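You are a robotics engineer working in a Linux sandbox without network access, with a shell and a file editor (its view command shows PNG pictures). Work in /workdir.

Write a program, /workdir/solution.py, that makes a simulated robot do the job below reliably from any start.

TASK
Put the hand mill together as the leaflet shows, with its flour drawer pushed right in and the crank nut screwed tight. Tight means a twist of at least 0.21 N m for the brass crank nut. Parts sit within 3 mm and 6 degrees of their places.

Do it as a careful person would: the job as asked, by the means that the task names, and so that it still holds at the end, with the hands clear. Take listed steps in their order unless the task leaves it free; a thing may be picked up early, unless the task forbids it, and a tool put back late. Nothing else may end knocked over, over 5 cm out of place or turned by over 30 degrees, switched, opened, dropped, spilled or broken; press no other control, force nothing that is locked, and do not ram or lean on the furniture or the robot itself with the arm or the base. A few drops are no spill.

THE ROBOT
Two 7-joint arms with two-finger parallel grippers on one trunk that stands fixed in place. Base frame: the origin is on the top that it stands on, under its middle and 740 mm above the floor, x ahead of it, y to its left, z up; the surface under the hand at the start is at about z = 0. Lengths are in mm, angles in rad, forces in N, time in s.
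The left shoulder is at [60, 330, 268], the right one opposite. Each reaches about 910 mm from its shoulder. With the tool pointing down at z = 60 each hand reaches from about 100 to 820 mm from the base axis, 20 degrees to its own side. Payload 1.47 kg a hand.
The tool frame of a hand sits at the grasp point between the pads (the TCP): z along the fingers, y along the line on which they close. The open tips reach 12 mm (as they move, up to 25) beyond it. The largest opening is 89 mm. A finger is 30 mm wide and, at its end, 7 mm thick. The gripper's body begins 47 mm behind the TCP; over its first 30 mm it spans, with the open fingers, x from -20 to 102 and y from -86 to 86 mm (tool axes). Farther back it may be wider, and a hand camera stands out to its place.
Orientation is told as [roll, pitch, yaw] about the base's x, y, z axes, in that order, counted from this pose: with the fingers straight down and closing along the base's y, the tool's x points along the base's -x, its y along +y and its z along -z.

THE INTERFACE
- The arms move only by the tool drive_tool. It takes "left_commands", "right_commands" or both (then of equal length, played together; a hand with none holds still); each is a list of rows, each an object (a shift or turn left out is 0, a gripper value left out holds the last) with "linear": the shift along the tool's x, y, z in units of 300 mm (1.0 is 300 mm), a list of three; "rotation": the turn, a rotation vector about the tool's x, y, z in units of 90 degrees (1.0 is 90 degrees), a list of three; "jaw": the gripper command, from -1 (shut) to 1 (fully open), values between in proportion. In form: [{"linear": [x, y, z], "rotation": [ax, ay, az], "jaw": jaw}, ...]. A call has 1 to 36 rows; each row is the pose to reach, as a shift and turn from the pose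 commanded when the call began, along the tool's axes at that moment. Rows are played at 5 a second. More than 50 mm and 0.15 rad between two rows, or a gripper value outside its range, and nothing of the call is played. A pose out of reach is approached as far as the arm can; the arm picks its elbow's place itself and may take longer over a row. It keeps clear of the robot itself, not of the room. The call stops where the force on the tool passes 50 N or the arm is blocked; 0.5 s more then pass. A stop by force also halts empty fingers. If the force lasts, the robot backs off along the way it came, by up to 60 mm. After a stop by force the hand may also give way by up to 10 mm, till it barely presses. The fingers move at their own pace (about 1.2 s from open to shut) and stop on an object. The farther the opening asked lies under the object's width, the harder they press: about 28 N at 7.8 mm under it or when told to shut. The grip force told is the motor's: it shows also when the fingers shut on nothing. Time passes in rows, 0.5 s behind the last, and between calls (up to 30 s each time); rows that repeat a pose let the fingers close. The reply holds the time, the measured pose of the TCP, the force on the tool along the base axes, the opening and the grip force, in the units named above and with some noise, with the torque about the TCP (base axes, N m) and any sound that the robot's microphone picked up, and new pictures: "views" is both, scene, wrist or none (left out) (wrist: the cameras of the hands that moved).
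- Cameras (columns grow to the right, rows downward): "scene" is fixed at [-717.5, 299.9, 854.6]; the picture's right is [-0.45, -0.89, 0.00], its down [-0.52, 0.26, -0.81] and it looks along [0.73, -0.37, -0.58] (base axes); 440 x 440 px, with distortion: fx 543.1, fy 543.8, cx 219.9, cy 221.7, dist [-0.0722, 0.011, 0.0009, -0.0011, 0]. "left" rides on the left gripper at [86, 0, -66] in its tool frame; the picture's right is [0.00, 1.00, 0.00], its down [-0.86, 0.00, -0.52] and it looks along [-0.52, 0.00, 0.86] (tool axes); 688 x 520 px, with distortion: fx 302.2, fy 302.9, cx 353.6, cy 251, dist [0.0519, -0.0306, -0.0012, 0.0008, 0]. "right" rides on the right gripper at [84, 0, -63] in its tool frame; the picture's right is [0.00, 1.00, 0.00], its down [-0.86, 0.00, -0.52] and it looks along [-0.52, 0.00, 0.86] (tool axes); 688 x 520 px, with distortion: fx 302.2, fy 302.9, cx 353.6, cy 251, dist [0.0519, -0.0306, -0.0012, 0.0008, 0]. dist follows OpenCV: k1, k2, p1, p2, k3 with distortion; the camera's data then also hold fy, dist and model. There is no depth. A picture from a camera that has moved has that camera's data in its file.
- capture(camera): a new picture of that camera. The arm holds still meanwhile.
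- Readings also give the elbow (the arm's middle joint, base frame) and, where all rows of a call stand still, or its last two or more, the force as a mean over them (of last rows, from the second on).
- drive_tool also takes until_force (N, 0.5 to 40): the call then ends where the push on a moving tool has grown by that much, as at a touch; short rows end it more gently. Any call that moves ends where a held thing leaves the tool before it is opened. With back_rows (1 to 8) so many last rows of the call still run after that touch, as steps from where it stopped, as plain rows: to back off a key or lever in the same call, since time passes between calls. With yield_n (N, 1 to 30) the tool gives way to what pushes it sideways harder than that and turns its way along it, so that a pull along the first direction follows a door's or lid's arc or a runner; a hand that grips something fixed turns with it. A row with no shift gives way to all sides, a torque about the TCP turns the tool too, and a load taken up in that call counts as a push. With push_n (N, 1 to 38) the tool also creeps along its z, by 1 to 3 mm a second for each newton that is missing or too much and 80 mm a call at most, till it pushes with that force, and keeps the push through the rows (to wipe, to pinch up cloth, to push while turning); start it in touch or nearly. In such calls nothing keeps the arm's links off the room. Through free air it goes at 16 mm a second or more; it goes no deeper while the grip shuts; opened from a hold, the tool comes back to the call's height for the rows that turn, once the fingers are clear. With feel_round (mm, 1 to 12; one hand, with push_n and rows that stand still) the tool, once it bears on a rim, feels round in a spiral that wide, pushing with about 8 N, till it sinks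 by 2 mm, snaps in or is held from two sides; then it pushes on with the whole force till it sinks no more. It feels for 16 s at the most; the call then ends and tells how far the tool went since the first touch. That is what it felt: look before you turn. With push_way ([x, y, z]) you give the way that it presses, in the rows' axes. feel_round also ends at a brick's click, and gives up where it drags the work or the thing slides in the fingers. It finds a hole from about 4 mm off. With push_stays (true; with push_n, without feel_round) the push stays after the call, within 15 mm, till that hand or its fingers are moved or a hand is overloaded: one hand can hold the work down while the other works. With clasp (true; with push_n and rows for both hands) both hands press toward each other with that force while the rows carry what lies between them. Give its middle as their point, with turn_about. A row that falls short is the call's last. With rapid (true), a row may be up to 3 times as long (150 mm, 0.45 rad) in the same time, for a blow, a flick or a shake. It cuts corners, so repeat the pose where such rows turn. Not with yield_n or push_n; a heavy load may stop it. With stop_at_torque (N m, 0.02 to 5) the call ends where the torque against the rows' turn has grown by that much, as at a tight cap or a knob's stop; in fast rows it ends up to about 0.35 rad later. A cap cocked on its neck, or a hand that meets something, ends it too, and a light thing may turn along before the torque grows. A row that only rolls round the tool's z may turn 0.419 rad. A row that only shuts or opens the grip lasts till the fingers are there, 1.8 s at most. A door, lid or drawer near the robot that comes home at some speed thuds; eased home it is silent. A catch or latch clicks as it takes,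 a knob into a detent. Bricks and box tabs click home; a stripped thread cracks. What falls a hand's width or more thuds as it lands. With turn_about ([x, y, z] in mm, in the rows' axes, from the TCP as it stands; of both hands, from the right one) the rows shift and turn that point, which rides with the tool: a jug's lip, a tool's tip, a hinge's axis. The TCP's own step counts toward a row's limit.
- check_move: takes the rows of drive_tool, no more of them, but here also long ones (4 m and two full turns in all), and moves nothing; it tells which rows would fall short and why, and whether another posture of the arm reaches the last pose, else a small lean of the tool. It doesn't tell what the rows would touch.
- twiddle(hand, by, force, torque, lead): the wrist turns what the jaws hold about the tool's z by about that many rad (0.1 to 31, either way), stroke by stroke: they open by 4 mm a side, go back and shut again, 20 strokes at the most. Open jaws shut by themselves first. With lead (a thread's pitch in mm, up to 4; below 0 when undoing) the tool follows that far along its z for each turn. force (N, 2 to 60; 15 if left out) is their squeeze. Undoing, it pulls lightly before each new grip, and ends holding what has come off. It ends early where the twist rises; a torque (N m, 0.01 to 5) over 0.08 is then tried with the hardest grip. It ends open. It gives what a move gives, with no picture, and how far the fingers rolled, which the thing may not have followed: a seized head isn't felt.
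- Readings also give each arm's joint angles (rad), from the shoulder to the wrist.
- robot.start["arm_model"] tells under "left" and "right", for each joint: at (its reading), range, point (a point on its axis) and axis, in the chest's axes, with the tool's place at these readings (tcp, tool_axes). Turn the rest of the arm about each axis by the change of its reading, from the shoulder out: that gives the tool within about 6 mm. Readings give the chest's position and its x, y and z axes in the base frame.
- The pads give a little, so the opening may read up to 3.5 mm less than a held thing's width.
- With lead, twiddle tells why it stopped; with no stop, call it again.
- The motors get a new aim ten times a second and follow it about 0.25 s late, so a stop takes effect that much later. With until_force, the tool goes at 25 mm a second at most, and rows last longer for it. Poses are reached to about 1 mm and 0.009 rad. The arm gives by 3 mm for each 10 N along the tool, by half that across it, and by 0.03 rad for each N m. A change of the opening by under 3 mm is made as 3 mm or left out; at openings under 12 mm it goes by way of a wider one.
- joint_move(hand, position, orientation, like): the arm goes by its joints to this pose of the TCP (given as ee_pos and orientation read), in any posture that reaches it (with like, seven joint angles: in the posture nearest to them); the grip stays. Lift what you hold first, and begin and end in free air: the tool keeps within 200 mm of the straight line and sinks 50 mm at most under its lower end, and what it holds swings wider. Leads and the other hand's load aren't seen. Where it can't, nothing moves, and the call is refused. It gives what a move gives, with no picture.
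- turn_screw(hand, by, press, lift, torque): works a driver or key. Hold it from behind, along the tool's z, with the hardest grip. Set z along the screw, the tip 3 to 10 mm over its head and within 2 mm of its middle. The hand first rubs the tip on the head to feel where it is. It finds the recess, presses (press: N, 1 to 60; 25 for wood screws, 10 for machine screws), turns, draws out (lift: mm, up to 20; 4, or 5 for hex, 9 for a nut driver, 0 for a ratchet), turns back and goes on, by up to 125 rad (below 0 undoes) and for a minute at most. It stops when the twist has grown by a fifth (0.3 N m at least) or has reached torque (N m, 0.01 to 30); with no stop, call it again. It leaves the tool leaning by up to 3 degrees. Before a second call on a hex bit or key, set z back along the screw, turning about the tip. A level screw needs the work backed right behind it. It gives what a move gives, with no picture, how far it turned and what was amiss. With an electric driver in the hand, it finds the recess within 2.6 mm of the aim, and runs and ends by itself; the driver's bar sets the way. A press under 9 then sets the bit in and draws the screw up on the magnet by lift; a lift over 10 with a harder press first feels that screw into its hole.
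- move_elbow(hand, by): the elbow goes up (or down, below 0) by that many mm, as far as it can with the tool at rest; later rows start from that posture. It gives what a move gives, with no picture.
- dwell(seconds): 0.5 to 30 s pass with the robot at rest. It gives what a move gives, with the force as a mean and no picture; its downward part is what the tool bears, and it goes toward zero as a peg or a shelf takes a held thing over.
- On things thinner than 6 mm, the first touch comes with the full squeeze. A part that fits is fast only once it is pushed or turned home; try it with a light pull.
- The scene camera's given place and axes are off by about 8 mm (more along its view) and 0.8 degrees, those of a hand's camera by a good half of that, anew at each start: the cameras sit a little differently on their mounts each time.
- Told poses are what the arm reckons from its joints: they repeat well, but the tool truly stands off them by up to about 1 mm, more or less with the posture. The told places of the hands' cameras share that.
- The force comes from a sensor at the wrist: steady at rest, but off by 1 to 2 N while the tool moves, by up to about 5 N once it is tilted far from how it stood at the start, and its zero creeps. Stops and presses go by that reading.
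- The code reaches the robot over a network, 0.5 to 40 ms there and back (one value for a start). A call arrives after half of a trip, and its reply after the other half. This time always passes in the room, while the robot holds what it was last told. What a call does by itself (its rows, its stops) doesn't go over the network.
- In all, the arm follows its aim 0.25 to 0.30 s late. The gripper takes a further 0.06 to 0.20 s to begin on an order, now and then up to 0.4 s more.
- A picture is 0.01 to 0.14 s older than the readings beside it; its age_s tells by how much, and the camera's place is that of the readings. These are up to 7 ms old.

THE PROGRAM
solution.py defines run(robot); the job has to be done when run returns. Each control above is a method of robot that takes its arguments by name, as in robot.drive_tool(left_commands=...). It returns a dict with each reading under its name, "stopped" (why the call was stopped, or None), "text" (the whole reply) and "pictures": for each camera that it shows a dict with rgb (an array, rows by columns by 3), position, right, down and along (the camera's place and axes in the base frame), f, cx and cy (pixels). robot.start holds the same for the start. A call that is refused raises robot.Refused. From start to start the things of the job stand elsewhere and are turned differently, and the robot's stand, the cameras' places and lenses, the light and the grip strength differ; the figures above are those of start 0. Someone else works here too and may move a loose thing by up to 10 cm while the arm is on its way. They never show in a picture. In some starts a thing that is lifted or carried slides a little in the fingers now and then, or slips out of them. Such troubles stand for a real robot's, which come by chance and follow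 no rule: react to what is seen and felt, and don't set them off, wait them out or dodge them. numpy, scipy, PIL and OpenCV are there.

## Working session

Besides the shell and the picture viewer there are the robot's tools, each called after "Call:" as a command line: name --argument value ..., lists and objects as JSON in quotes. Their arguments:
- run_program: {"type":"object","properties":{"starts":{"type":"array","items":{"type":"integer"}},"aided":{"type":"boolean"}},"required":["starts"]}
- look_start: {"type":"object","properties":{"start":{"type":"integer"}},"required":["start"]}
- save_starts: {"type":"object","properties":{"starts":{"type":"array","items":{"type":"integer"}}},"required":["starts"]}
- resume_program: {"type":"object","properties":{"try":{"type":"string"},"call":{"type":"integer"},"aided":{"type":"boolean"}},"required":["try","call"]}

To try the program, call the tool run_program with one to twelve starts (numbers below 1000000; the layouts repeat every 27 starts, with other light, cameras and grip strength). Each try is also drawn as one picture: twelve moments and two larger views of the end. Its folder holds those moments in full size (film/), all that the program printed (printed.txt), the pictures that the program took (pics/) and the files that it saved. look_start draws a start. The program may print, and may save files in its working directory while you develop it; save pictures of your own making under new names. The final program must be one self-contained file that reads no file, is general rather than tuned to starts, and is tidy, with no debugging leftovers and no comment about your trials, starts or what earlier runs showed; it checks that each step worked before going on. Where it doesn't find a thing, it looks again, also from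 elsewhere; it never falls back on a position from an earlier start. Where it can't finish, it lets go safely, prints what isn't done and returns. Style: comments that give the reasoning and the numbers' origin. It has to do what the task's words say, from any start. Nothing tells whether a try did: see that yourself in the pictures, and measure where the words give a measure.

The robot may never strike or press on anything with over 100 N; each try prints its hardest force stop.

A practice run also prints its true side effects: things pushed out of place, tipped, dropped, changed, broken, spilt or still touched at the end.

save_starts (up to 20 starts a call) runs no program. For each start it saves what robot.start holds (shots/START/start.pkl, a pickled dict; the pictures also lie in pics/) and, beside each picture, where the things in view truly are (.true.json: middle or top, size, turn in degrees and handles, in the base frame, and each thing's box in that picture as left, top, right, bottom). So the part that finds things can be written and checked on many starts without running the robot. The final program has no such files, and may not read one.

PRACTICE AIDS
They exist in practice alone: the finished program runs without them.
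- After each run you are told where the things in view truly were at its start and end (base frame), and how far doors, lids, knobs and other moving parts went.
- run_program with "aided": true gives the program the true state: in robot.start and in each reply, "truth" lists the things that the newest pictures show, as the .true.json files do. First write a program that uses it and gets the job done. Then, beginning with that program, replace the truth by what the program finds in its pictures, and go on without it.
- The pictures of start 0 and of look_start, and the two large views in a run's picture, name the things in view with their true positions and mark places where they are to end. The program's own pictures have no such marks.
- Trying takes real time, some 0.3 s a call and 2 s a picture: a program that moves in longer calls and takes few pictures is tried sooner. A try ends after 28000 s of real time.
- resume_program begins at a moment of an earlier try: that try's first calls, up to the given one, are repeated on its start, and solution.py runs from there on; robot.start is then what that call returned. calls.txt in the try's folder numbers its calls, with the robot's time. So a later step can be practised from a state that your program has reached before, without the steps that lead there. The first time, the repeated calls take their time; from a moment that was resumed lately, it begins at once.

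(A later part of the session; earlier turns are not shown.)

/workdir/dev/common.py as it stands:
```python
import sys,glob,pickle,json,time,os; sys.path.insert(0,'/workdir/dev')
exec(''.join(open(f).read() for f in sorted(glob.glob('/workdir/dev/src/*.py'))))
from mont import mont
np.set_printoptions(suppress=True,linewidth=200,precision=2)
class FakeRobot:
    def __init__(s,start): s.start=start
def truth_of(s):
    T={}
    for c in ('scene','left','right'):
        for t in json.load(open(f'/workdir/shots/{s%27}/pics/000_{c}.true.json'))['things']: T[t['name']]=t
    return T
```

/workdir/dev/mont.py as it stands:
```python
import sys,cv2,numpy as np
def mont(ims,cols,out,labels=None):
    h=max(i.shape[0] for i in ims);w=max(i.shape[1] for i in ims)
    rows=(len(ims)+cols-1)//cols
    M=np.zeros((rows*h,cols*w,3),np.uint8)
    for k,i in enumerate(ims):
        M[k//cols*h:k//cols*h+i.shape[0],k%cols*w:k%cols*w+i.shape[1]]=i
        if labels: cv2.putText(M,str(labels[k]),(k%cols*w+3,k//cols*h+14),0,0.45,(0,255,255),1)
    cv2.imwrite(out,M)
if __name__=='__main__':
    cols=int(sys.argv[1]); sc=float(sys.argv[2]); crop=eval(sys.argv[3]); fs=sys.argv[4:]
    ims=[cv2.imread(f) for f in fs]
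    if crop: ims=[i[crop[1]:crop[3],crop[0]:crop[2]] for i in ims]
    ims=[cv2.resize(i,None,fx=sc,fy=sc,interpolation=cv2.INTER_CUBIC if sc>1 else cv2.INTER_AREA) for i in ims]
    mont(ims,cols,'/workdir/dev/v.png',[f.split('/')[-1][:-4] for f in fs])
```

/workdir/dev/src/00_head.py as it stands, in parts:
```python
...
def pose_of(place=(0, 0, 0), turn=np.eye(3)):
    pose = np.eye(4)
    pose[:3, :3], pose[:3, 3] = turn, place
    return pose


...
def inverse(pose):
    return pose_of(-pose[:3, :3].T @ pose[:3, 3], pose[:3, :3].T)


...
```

View /workdir/dev/v2.png

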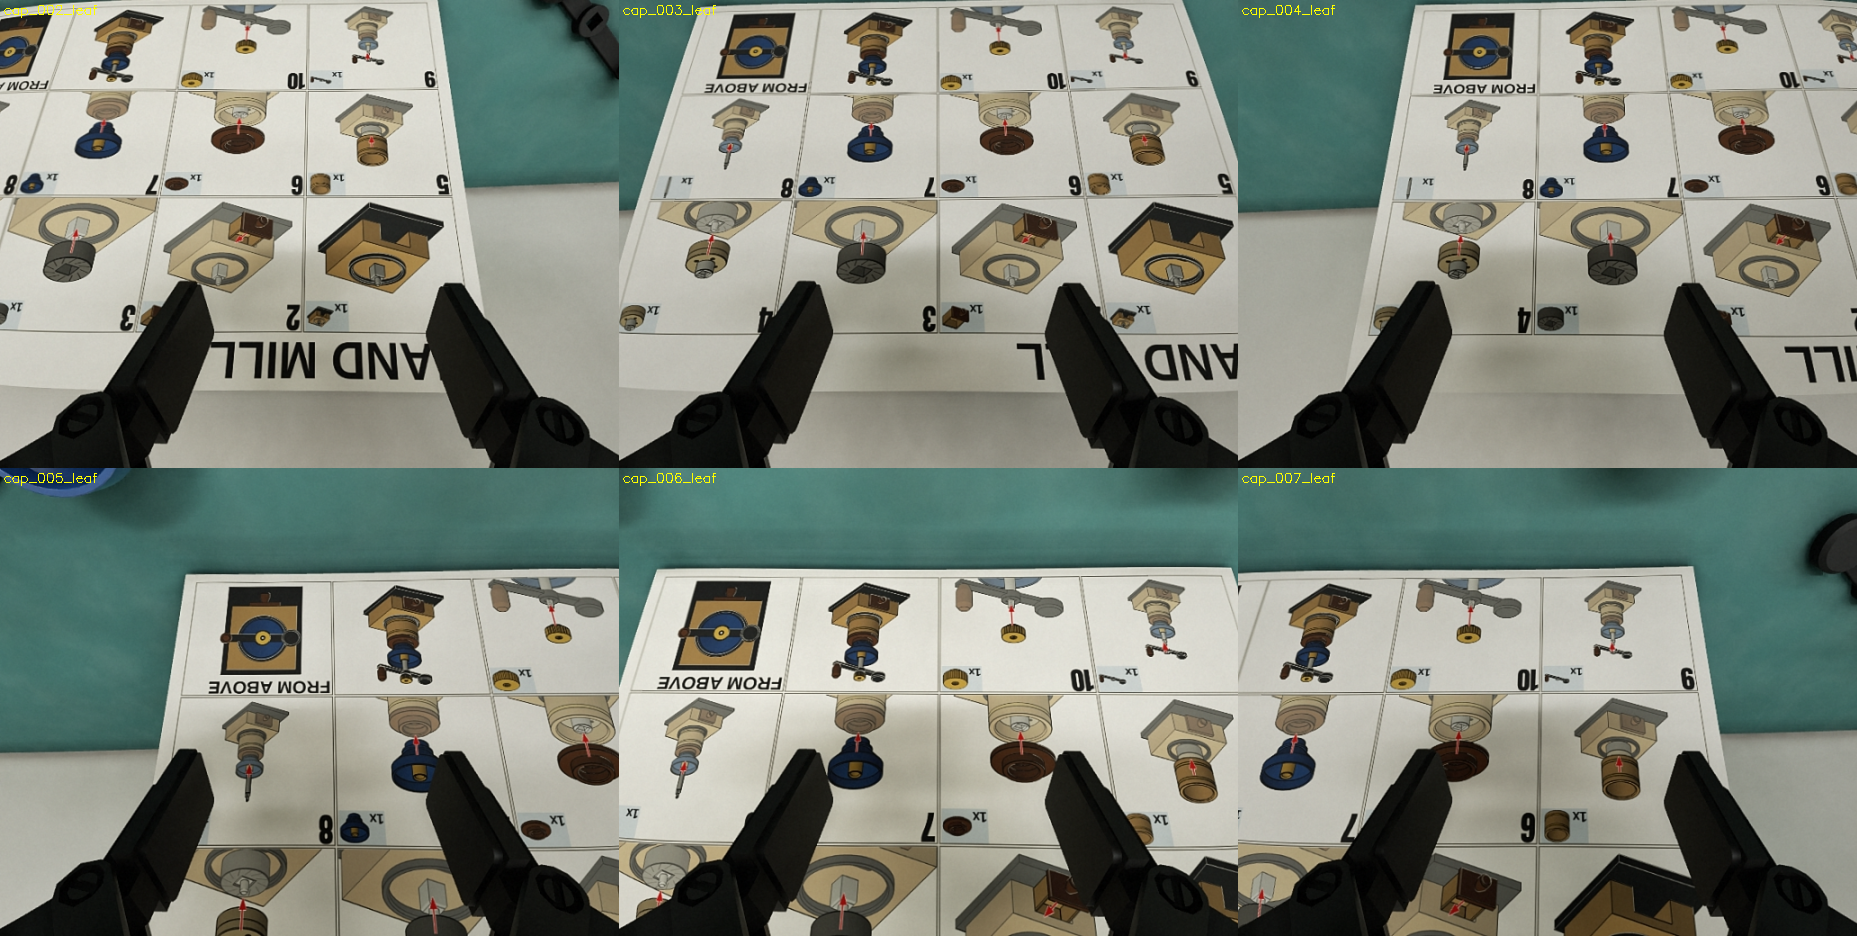

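View /workdir/dev/v.png

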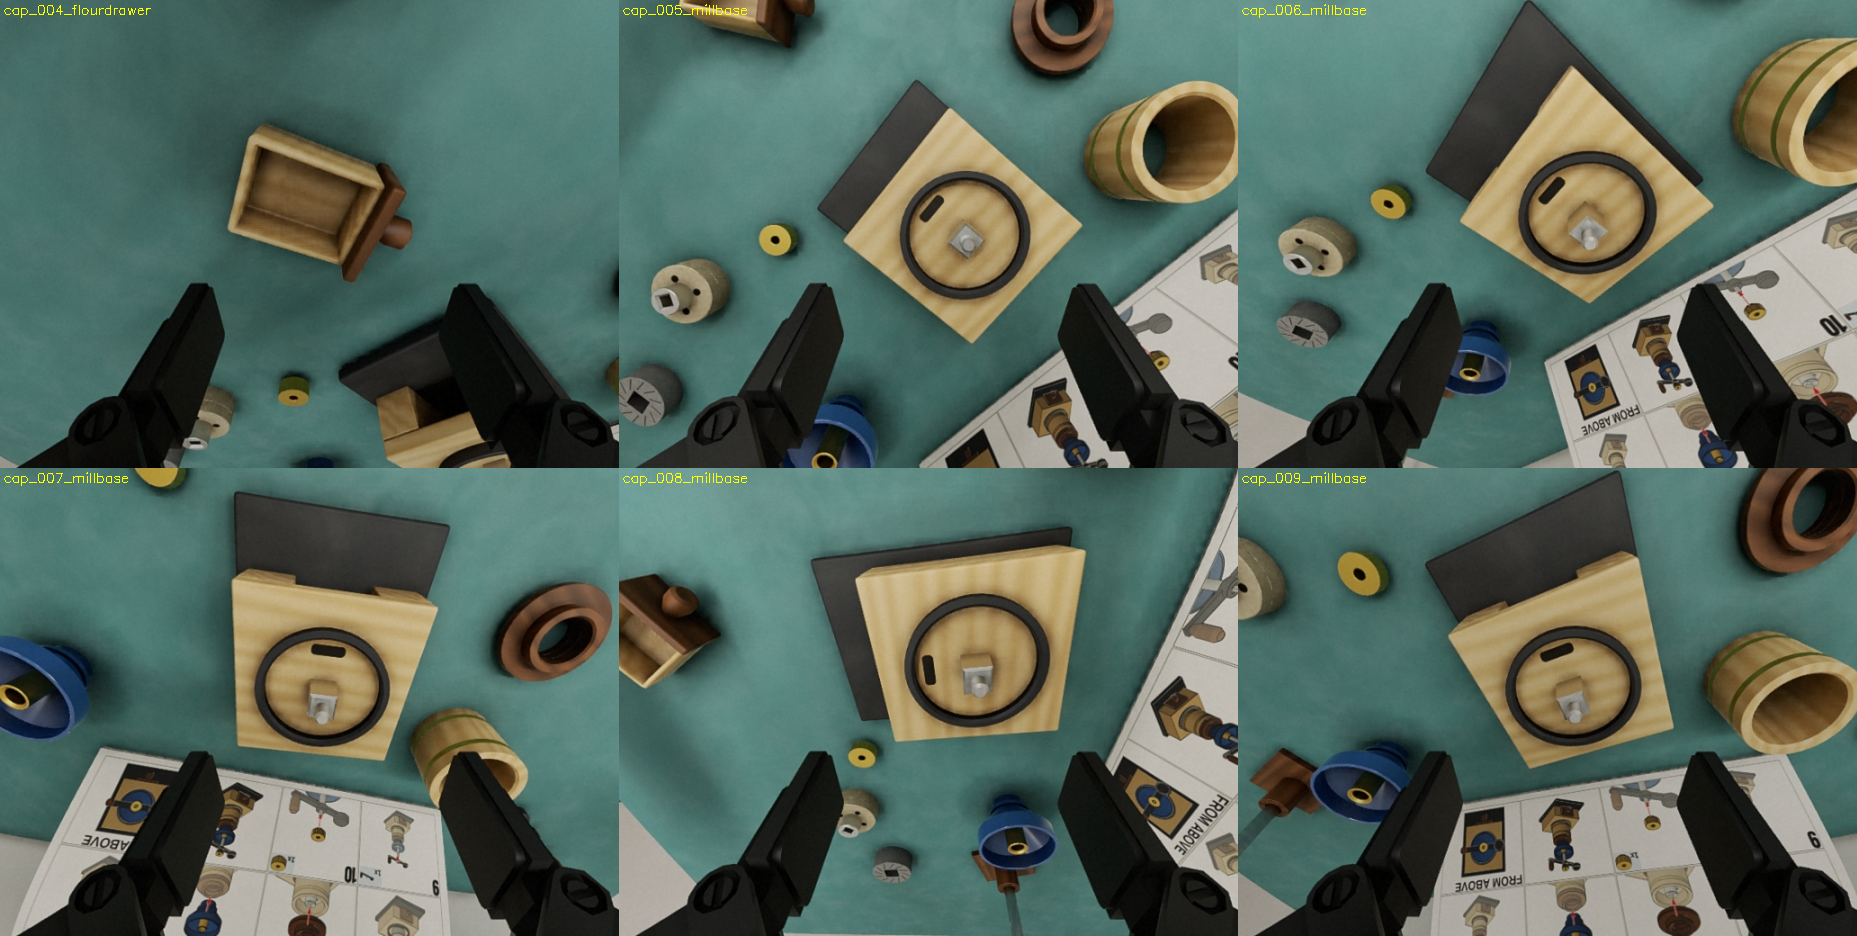

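```bash
cd /workdir; python3 dev/mont.py 8 1.0 "(230,130,470,370)" runs/006_start4/cap_01*.png runs/006_start4/cap_02*.png runs/006_start4/cap_03*.png runs/006_start4/cap_04*.png; cp dev/v.png dev/v2.png; ls runs/008_start21/*.png | xargs -n1 basename | tr '\n' ' '; python3 dev/mont.py 4 0.7 None runs/008_start21/cap_*held.png runs/008_start21/cap_034*.png runs/008_start21/cap_040*.png runs/008_start21/cap_052*.png
```

```text
cap_001_flour_above.png cap_002_flour_grip.png cap_003_flour_held.png cap_004_flour_side.png cap_005_flour_side2.png cap_006_flour_below.png cap_007_bed_above.png cap_008_bed_grip.png cap_009_bed_held.png cap_010_bed_side.png cap_011_bed_side2.png cap_012_bed_below.png cap_013_runner_above.png cap_014_runner_grip.png cap_015_runner_held.png cap_016_runner_side.png cap_017_runner_side2.png cap_018_runner_below.png cap_019_stone_above.png cap_020_stone_grip.png cap_021_stone_held.png cap_022_stone_side.png cap_023_stone_side2.png cap_024_stone_below.png cap_025_mill_above.png cap_026_mill_grip.png cap_027_mill_held.png cap_028_mill_side.png cap_029_mill_side2.png cap_030_mill_below.png cap_031_blue_above.png cap_032_blue_grip.png cap_033_blue_held.png cap_034_blue_side.png cap_035_blue_side2.png cap_036_blue_below.png cap_037_drive_above.png cap_038_drive_grip.png cap_039_drive_held.png cap_040_drive_side.png cap_041_drive_side2.png cap_042_drive_below.png cap_043_mill_above.png cap_044_mill_grip.png cap_045_mill_held.png cap_046_mill_side.png cap_047_mill_side2.png cap_048_mill_below.png cap_049_crank_above.png cap_050_crank_grip.png cap_051_crank_held.png cap_052_crank_side.png cap_053_crank_side2.png cap_054_crank_below.png film.png 
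```

View /workdir/dev/v2.png

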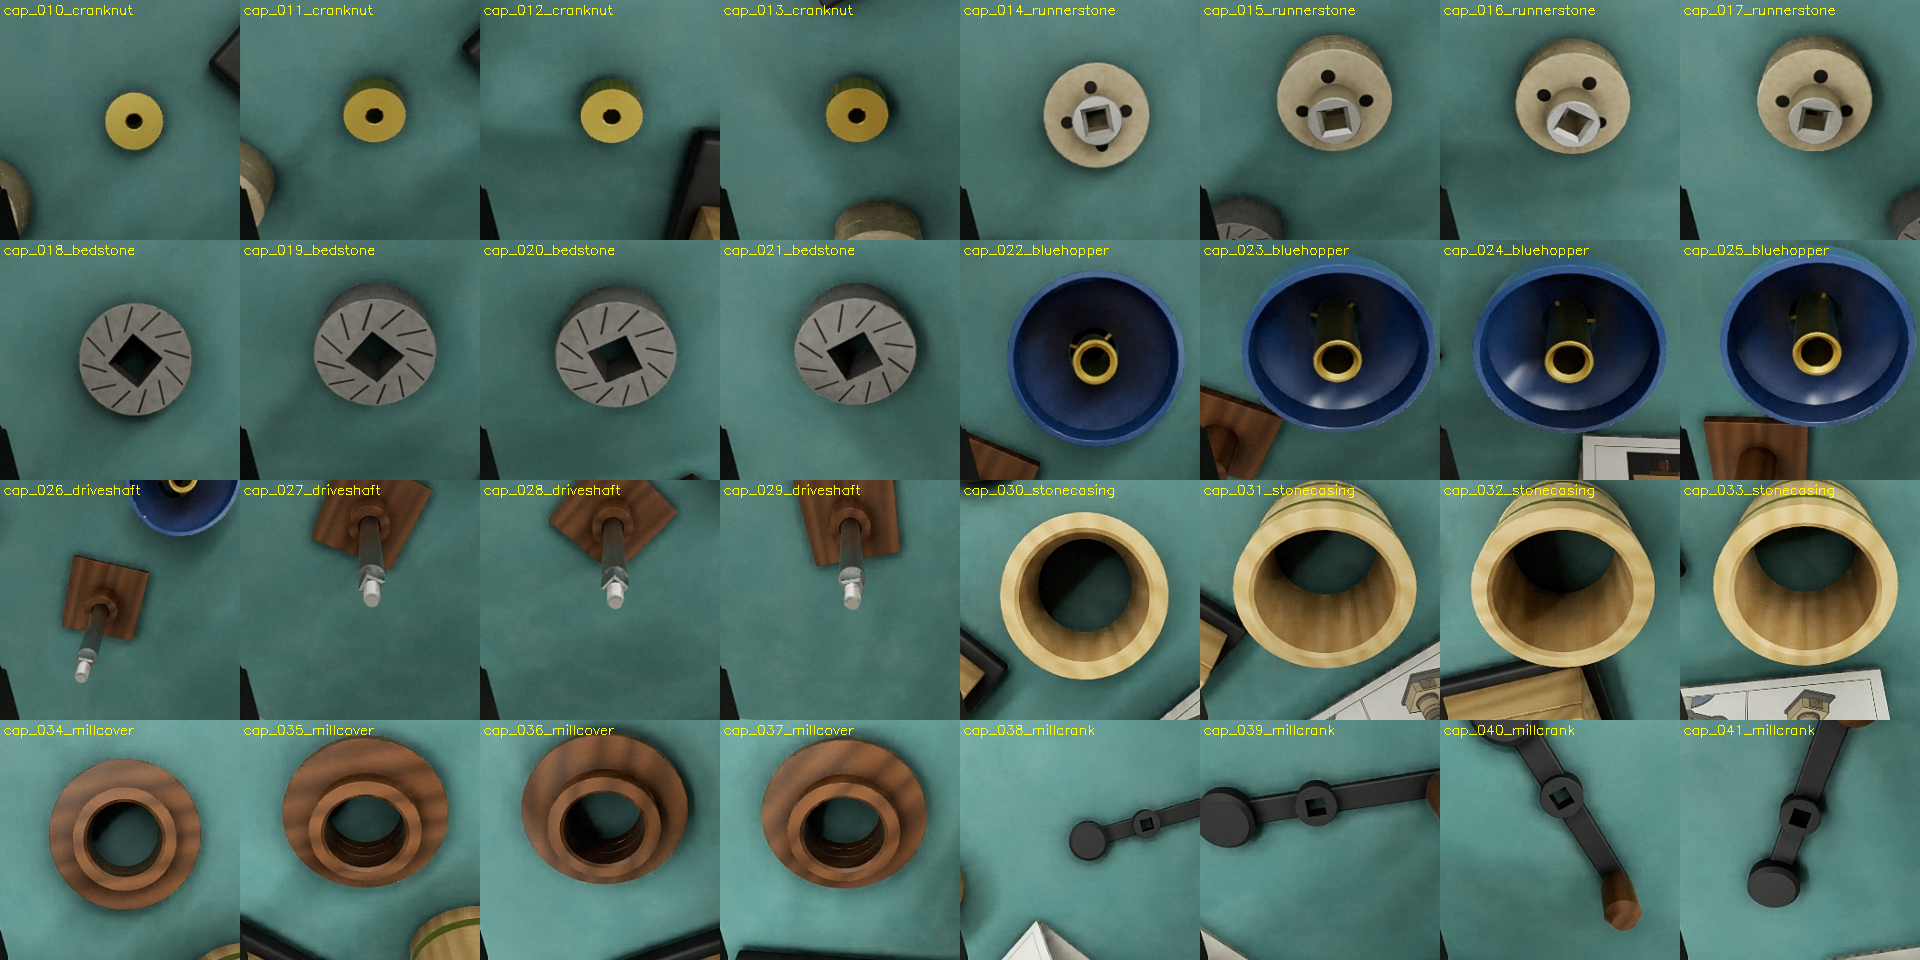

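View /workdir/dev/v.png

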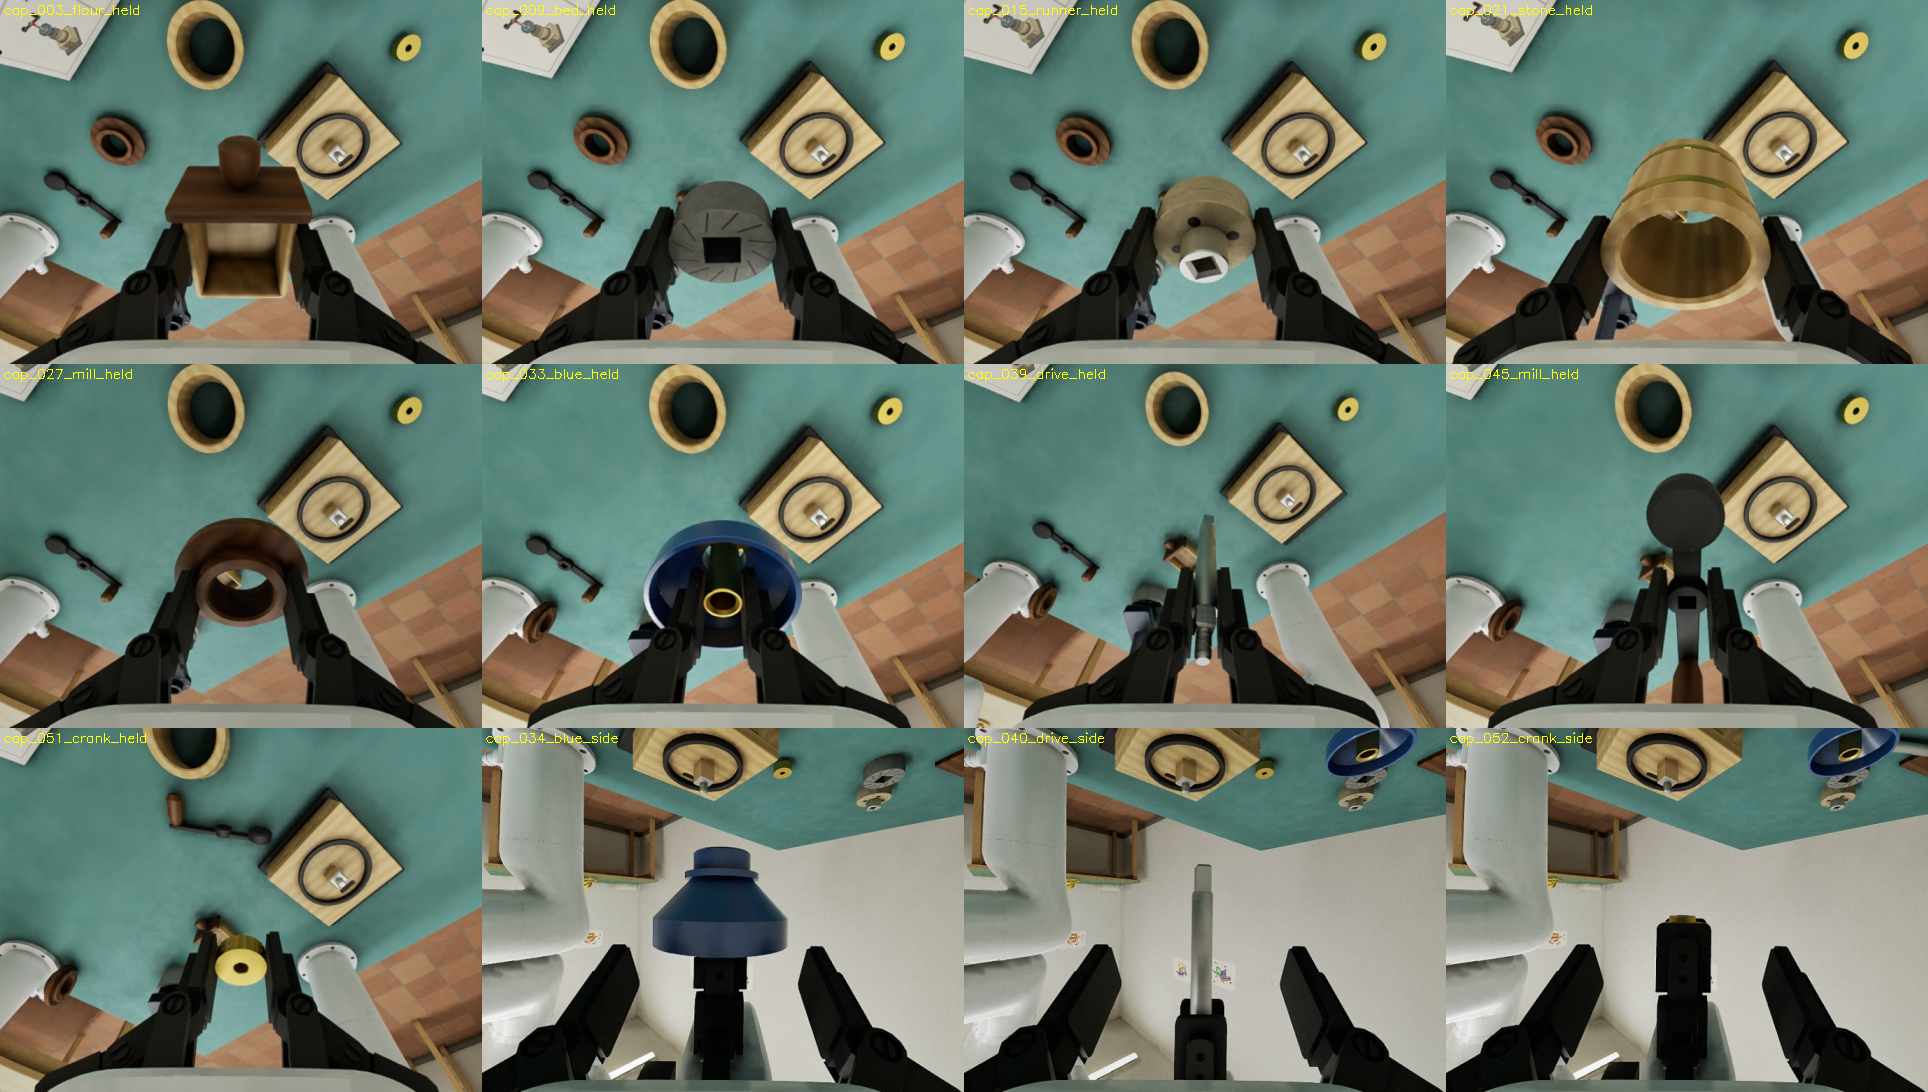

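```bash
cd /workdir; cat > dev/t_cam.py <<'E'
from common import *
for s in range(27):
    st=pickle.load(open(f'/workdir/shots/{s}/start.pkl','rb'))
    out=[]
    for n in ('left','right'):
        p=st['pictures'][n]
        tool=pose_of(st[n+'_ee_pos'],Rotation.from_euler('xyz',st[n+'_orientation']).as_matrix())@DOWN
        cam=inverse(tool)@pose_of(p['position'],np.array([p['right'],p['down'],p['along']]).T)
        out.append(f"{cam[:3,3].round(0)} {cam[:3,2].round(2)} {p['rgb'].shape[:2]} f={p['f']:.0f} {p['cx']:.0f} {p['cy']:.0f} {np.round(p.get('dist',0),3)}")
    print(s,*out)
print(st['pictures']['left'].keys(), st.keys())
E
cd dev; python3 t_cam.py; python3 mont.py 7 0.4 None ../shots/*/pics/000_right.png
```

```text
0 [ 86.  -0. -67.] [-0.52 -0.    0.86] (520, 688) f=302 354 251 [ 0.05 -0.03 -0.    0.    0.  ] [ 84.   0. -62.] [-0.52 -0.    0.86] (520, 688) f=302 354 251 [ 0.05 -0.03 -0.    0.    0.  ]
1 [ 86.   0. -66.] [-0.52  0.    0.86] (520, 688) f=302 354 251 [ 0.05 -0.03 -0.    0.    0.  ] [ 87.   0. -66.] [-0.52 -0.    0.86] (520, 688) f=302 354 251 [ 0.05 -0.03 -0.    0.    0.  ]
2 [ 86.   1. -66.] [-0.52 -0.    0.86] (520, 688) f=302 354 251 [ 0.05 -0.03 -0.    0.    0.  ] [ 87.   0. -66.] [-0.52 -0.    0.86] (520, 688) f=302 354 251 [ 0.05 -0.03 -0.    0.    0.  ]
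3 [ 87.  -0. -66.] [-0.52  0.    0.86] (520, 688) f=302 354 251 [ 0.05 -0.03 -0.    0.    0.  ] [ 86.   0. -66.] [-0.52  0.    0.86] (520, 688) f=302 354 251 [ 0.05 -0.03 -0.    0.    0.  ]
4 [ 87.  -0. -66.] [-0.52  0.    0.86] (520, 688) f=302 354 251 [ 0.05 -0.03 -0.    0.    0.  ] [ 86.   0. -65.] [-0.52  0.    0.86] (520, 688) f=302 354 251 [ 0.05 -0.03 -0.    0.    0.  ]
5 [ 86.   0. -67.] [-0.52  0.    0.86] (520, 688) f=302 354 251 [ 0.05 -0.03 -0.    0.    0.  ] [ 88.   1. -66.] [-0.52  0.    0.86] (520, 688) f=302 354 251 [ 0.05 -0.03 -0.    0.    0.  ]
6 [ 86.  -0. -67.] [-0.52 -0.    0.86] (520, 688) f=302 354 251 [ 0.05 -0.03 -0.    0.    0.  ] [ 86.   1. -65.] [-0.52 -0.    0.86] (520, 688) f=302 354 251 [ 0.05 -0.03 -0.    0.    0.  ]
7 [ 82.   0. -59.] [-0.52  0.    0.86] (520, 688) f=302 354 251 [ 0.05 -0.03 -0.    0.    0.  ] [ 87.   1. -66.] [-0.52  0.    0.86] (520, 688) f=302 354 251 [ 0.05 -0.03 -0.    0.    0.  ]
8 [ 86.   0. -67.] [-0.52 -0.    0.86] (520, 688) f=302 354 251 [ 0.05 -0.03 -0.    0.    0.  ] [ 87.   0. -65.] [-0.52 -0.    0.86] (520, 688) f=302 354 251 [ 0.05 -0.03 -0.    0.    0.  ]
9 [ 86.  -0. -66.] [-0.52 -0.    0.86] (520, 688) f=302 354 251 [ 0.05 -0.03 -0.    0.    0.  ] [ 87.   1. -66.] [-0.52 -0.    0.86] (520, 688) f=302 354 251 [ 0.05 -0.03 -0.    0.    0.  ]
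10 [ 86.   0. -66.] [-0.52 -0.    0.86] (520, 688) f=302 354 251 [ 0.05 -0.03 -0.    0.    0.  ] [ 87.   0. -65.] [-0.52 -0.    0.86] (520, 688) f=302 354 251 [ 0.05 -0.03 -0.    0.    0.  ]
11 [ 86.   0. -66.] [-0.52 -0.    0.86] (520, 688) f=302 354 251 [ 0.05 -0.03 -0.    0.    0.  ] [ 87.   1. -65.] [-0.52 -0.    0.86] (520, 688) f=302 354 251 [ 0.05 -0.03 -0.    0.    0.  ]
12 [ 87.  -0. -66.] [-0.52  0.    0.86] (520, 688) f=302 354 251 [ 0.05 -0.03 -0.    0.    0.  ] [ 86.   0. -65.] [-0.52  0.    0.86] (520, 688) f=302 354 251 [ 0.05 -0.03 -0.    0.    0.  ]
13 [ 87.   0. -66.] [-0.52  0.    0.86] (520, 688) f=302 354 251 [ 0.05 -0.03 -0.    0.    0.  ] [ 86.  -1. -65.] [-0.52  0.    0.86] (520, 688) f=302 354 251 [ 0.05 -0.03 -0.    0.    0.  ]
14 [ 86.   0. -66.] [-0.52 -0.    0.85] (520, 688) f=302 354 251 [ 0.05 -0.03 -0.    0.    0.  ] [ 87.  -0. -66.] [-0.52 -0.    0.85] (520, 688) f=302 354 251 [ 0.05 -0.03 -0.    0.    0.  ]
15 [ 87.   0. -66.] [-0.52  0.    0.85] (520, 688) f=302 354 251 [ 0.05 -0.03 -0.    0.    0.  ] [ 86.  -1. -66.] [-0.52  0.    0.85] (520, 688) f=302 354 251 [ 0.05 -0.03 -0.    0.    0.  ]
16 [ 86.  -0. -66.] [-0.52  0.    0.86] (520, 688) f=302 354 251 [ 0.05 -0.03 -0.    0.    0.  ] [ 86.   1. -65.] [-0.52 -0.    0.86] (520, 688) f=302 354 251 [ 0.05 -0.03 -0.    0.    0.  ]
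17 [ 87.  -0. -66.] [-0.52  0.    0.86] (520, 688) f=302 354 251 [ 0.05 -0.03 -0.    0.    0.  ] [ 86.   1. -65.] [-0.52  0.    0.86] (520, 688) f=302 354 251 [ 0.05 -0.03 -0.    0.    0.  ]
18 [ 86.   0. -67.] [-0.52 -0.    0.86] (520, 688) f=302 354 251 [ 0.05 -0.03 -0.    0.    0.  ] [ 87.   1. -66.] [-0.52 -0.    0.86] (520, 688) f=302 354 251 [ 0.05 -0.03 -0.    0.    0.  ]
19 [ 87.   0. -66.] [-0.52  0.    0.86] (520, 688) f=302 354 251 [ 0.05 -0.03 -0.    0.    0.  ] [ 86.  -1. -66.] [-0.52  0.    0.86] (520, 688) f=302 354 251 [ 0.05 -0.03 -0.    0.    0.  ]
20 [ 86.  -1. -67.] [-0.52  0.    0.86] (520, 688) f=302 354 251 [ 0.05 -0.03 -0.    0.    0.  ] [ 86.   1. -65.] [-0.52  0.    0.86] (520, 688) f=302 354 251 [ 0.05 -0.03 -0.    0.    0.  ]
21 [ 86.   0. -66.] [-0.52 -0.    0.86] (520, 688) f=302 354 251 [ 0.05 -0.03 -0.    0.    0.  ] [ 87.  -0. -66.] [-0.52 -0.    0.86] (520, 688) f=302 354 251 [ 0.05 -0.03 -0.    0.    0.  ]
22 [ 86.  -0. -66.] [-0.52 -0.    0.86] (520, 688) f=302 354 251 [ 0.05 -0.03 -0.    0.    0.  ] [ 87.   0. -65.] [-0.52  0.    0.86] (520, 688) f=302 354 251 [ 0.05 -0.03 -0.    0.    0.  ]
23 [ 86.  -0. -66.] [-0.52 -0.    0.86] (520, 688) f=302 354 251 [ 0.05 -0.03 -0.    0.    0.  ] [ 86.   1. -66.] [-0.52  0.    0.86] (520, 688) f=302 354 251 [ 0.05 -0.03 -0.    0.    0.  ]
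24 [ 87.  -0. -66.] [-0.52 -0.    0.86] (520, 688) f=302 354 251 [ 0.05 -0.03 -0.    0.    0.  ] [ 85.  -0. -65.] [-0.52 -0.    0.86] (520, 688) f=302 354 251 [ 0.05 -0.03 -0.    0.    0.  ]
25 [ 87.  -0. -66.] [-0.52  0.    0.86] (520, 688) f=302 354 251 [ 0.05 -0.03 -0.    0.    0.  ] [ 86.   0. -65.] [-0.52  0.    0.86] (520, 688) f=302 354 251 [ 0.05 -0.03 -0.    0.    0.  ]
26 [ 86.   0. -65.] [-0.52 -0.    0.86] (520, 688) f=302 354 251 [ 0.05 -0.03 -0.    0.    0.  ] [ 87.   0. -65.] [-0.52 -0.    0.86] (520, 688) f=302 354 251 [ 0.05 -0.03 -0.    0.    0.  ]
dict_keys(['position', 'right', 'down', 'along', 'f', 'cx', 'cy', 'fy', 'dist', 'model', 'age_s', 'rgb']) dict_keys(['stopped', 'text', 't', 'left_ee_pos', 'left_orientation', 'left_contact_force', 'left_moment', 'left_grip_width', 'left_grasp_force', 'left_joint angles', 'left_elbow', 'right_ee_pos', 'right_orientation', 'right_contact_force', 'right_moment', 'right_grip_width', 'right_grasp_force', 'right_joint angles', 'right_elbow', 'chest position', 'chest axes', 'pictures', 'arm_model'])
```

View /workdir/dev/v.png

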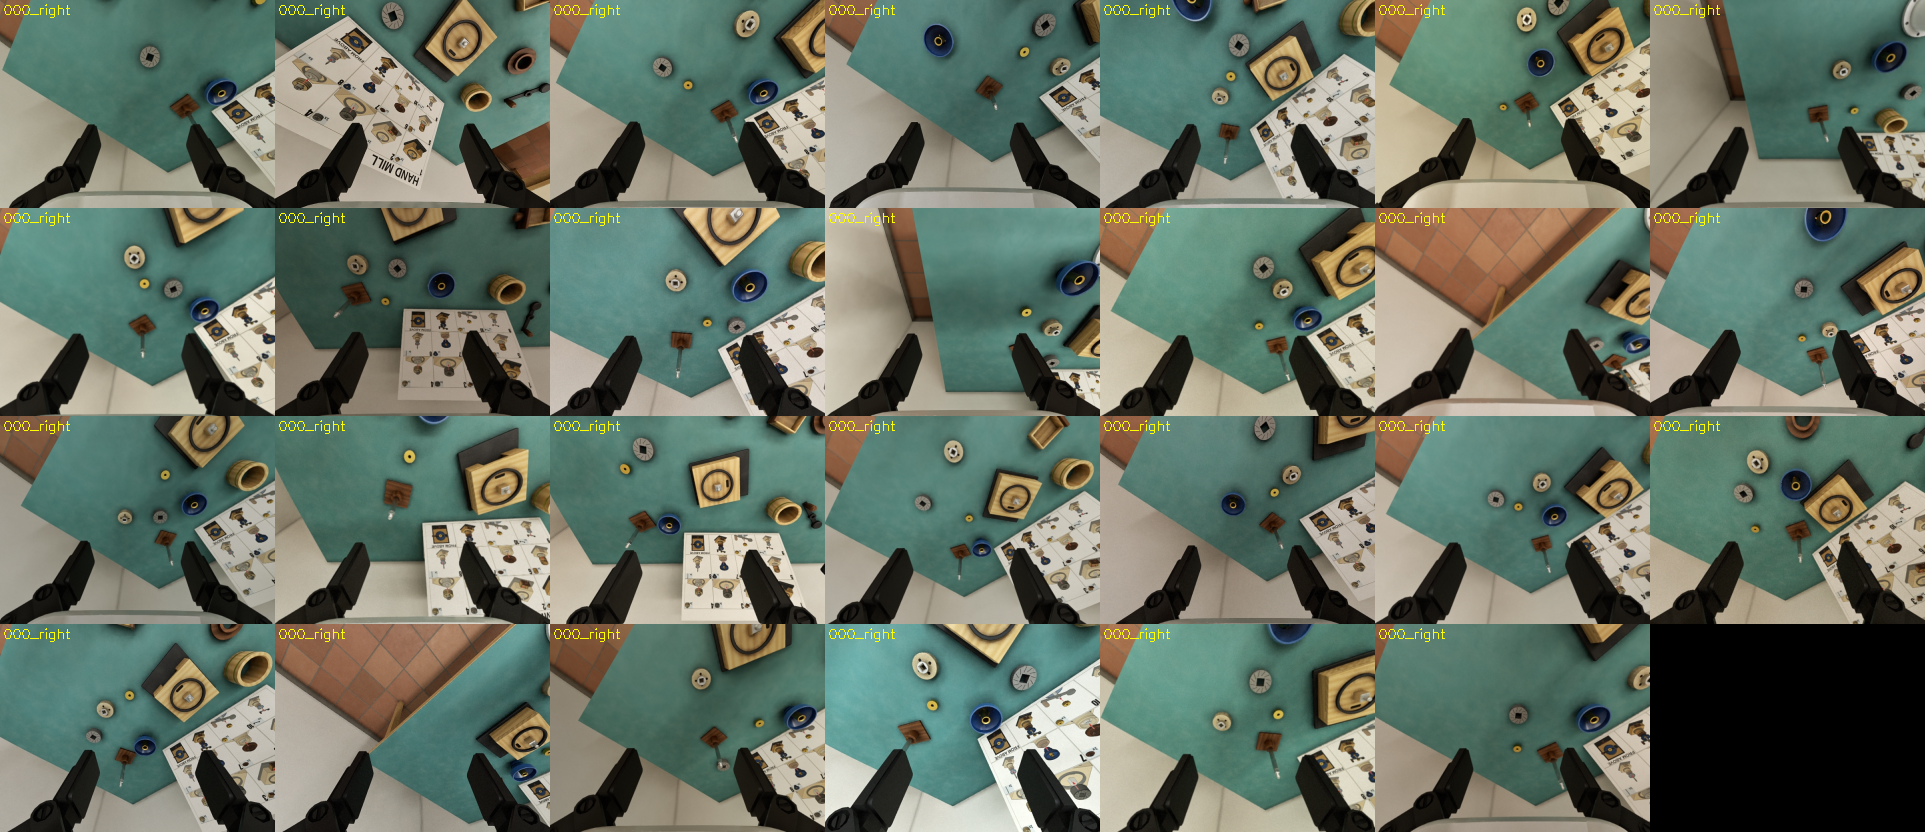

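```bash
cd /workdir; cat > dev/t_fing.py <<'E'
from common import *
fs=sorted(glob.glob('/workdir/runs/006_start4/cap_*.pkl'))
d=pickle.load(open(fs[0],'rb')); print(d.keys(), d['pictures'].keys(), d['right_grip_width'])
ims=[pickle.load(open(f,'rb'))['pictures']['right']['rgb'] for f in fs[4:9]]
m=np.max(ims,0); a=np.mean([pickle.load(open(f,'rb'))['pictures']['right']['rgb'] for f in fs[:29]],0)
g=(np.clip(a/90,0,1)**0.7*255).astype(np.uint8)
o=[cv2.resize(x[290:520,60:310,::-1],None,fx=3.5,fy=3.5,interpolation=cv2.INTER_CUBIC) for x in (m,g)]
mont(o,2,'/workdir/dev/v.png')
E
cd dev; python3 t_fing.py
```

```text
dict_keys(['stopped', 't', 'left_ee_pos', 'left_orientation', 'left_contact_force', 'left_moment', 'left_grip_width', 'left_grasp_force', 'left_joint angles', 'left_elbow', 'right_ee_pos', 'right_orientation', 'right_contact_force', 'right_moment', 'right_grip_width', 'right_grasp_force', 'right_joint angles', 'right_elbow', 'chest position', 'chest axes', 'truth', 'pictures', 'arm_model', 'left_mean force', 'right_mean force', "right joints allow a turn about the tool's z of", 'taken']) dict_keys(['right']) 88.8
```

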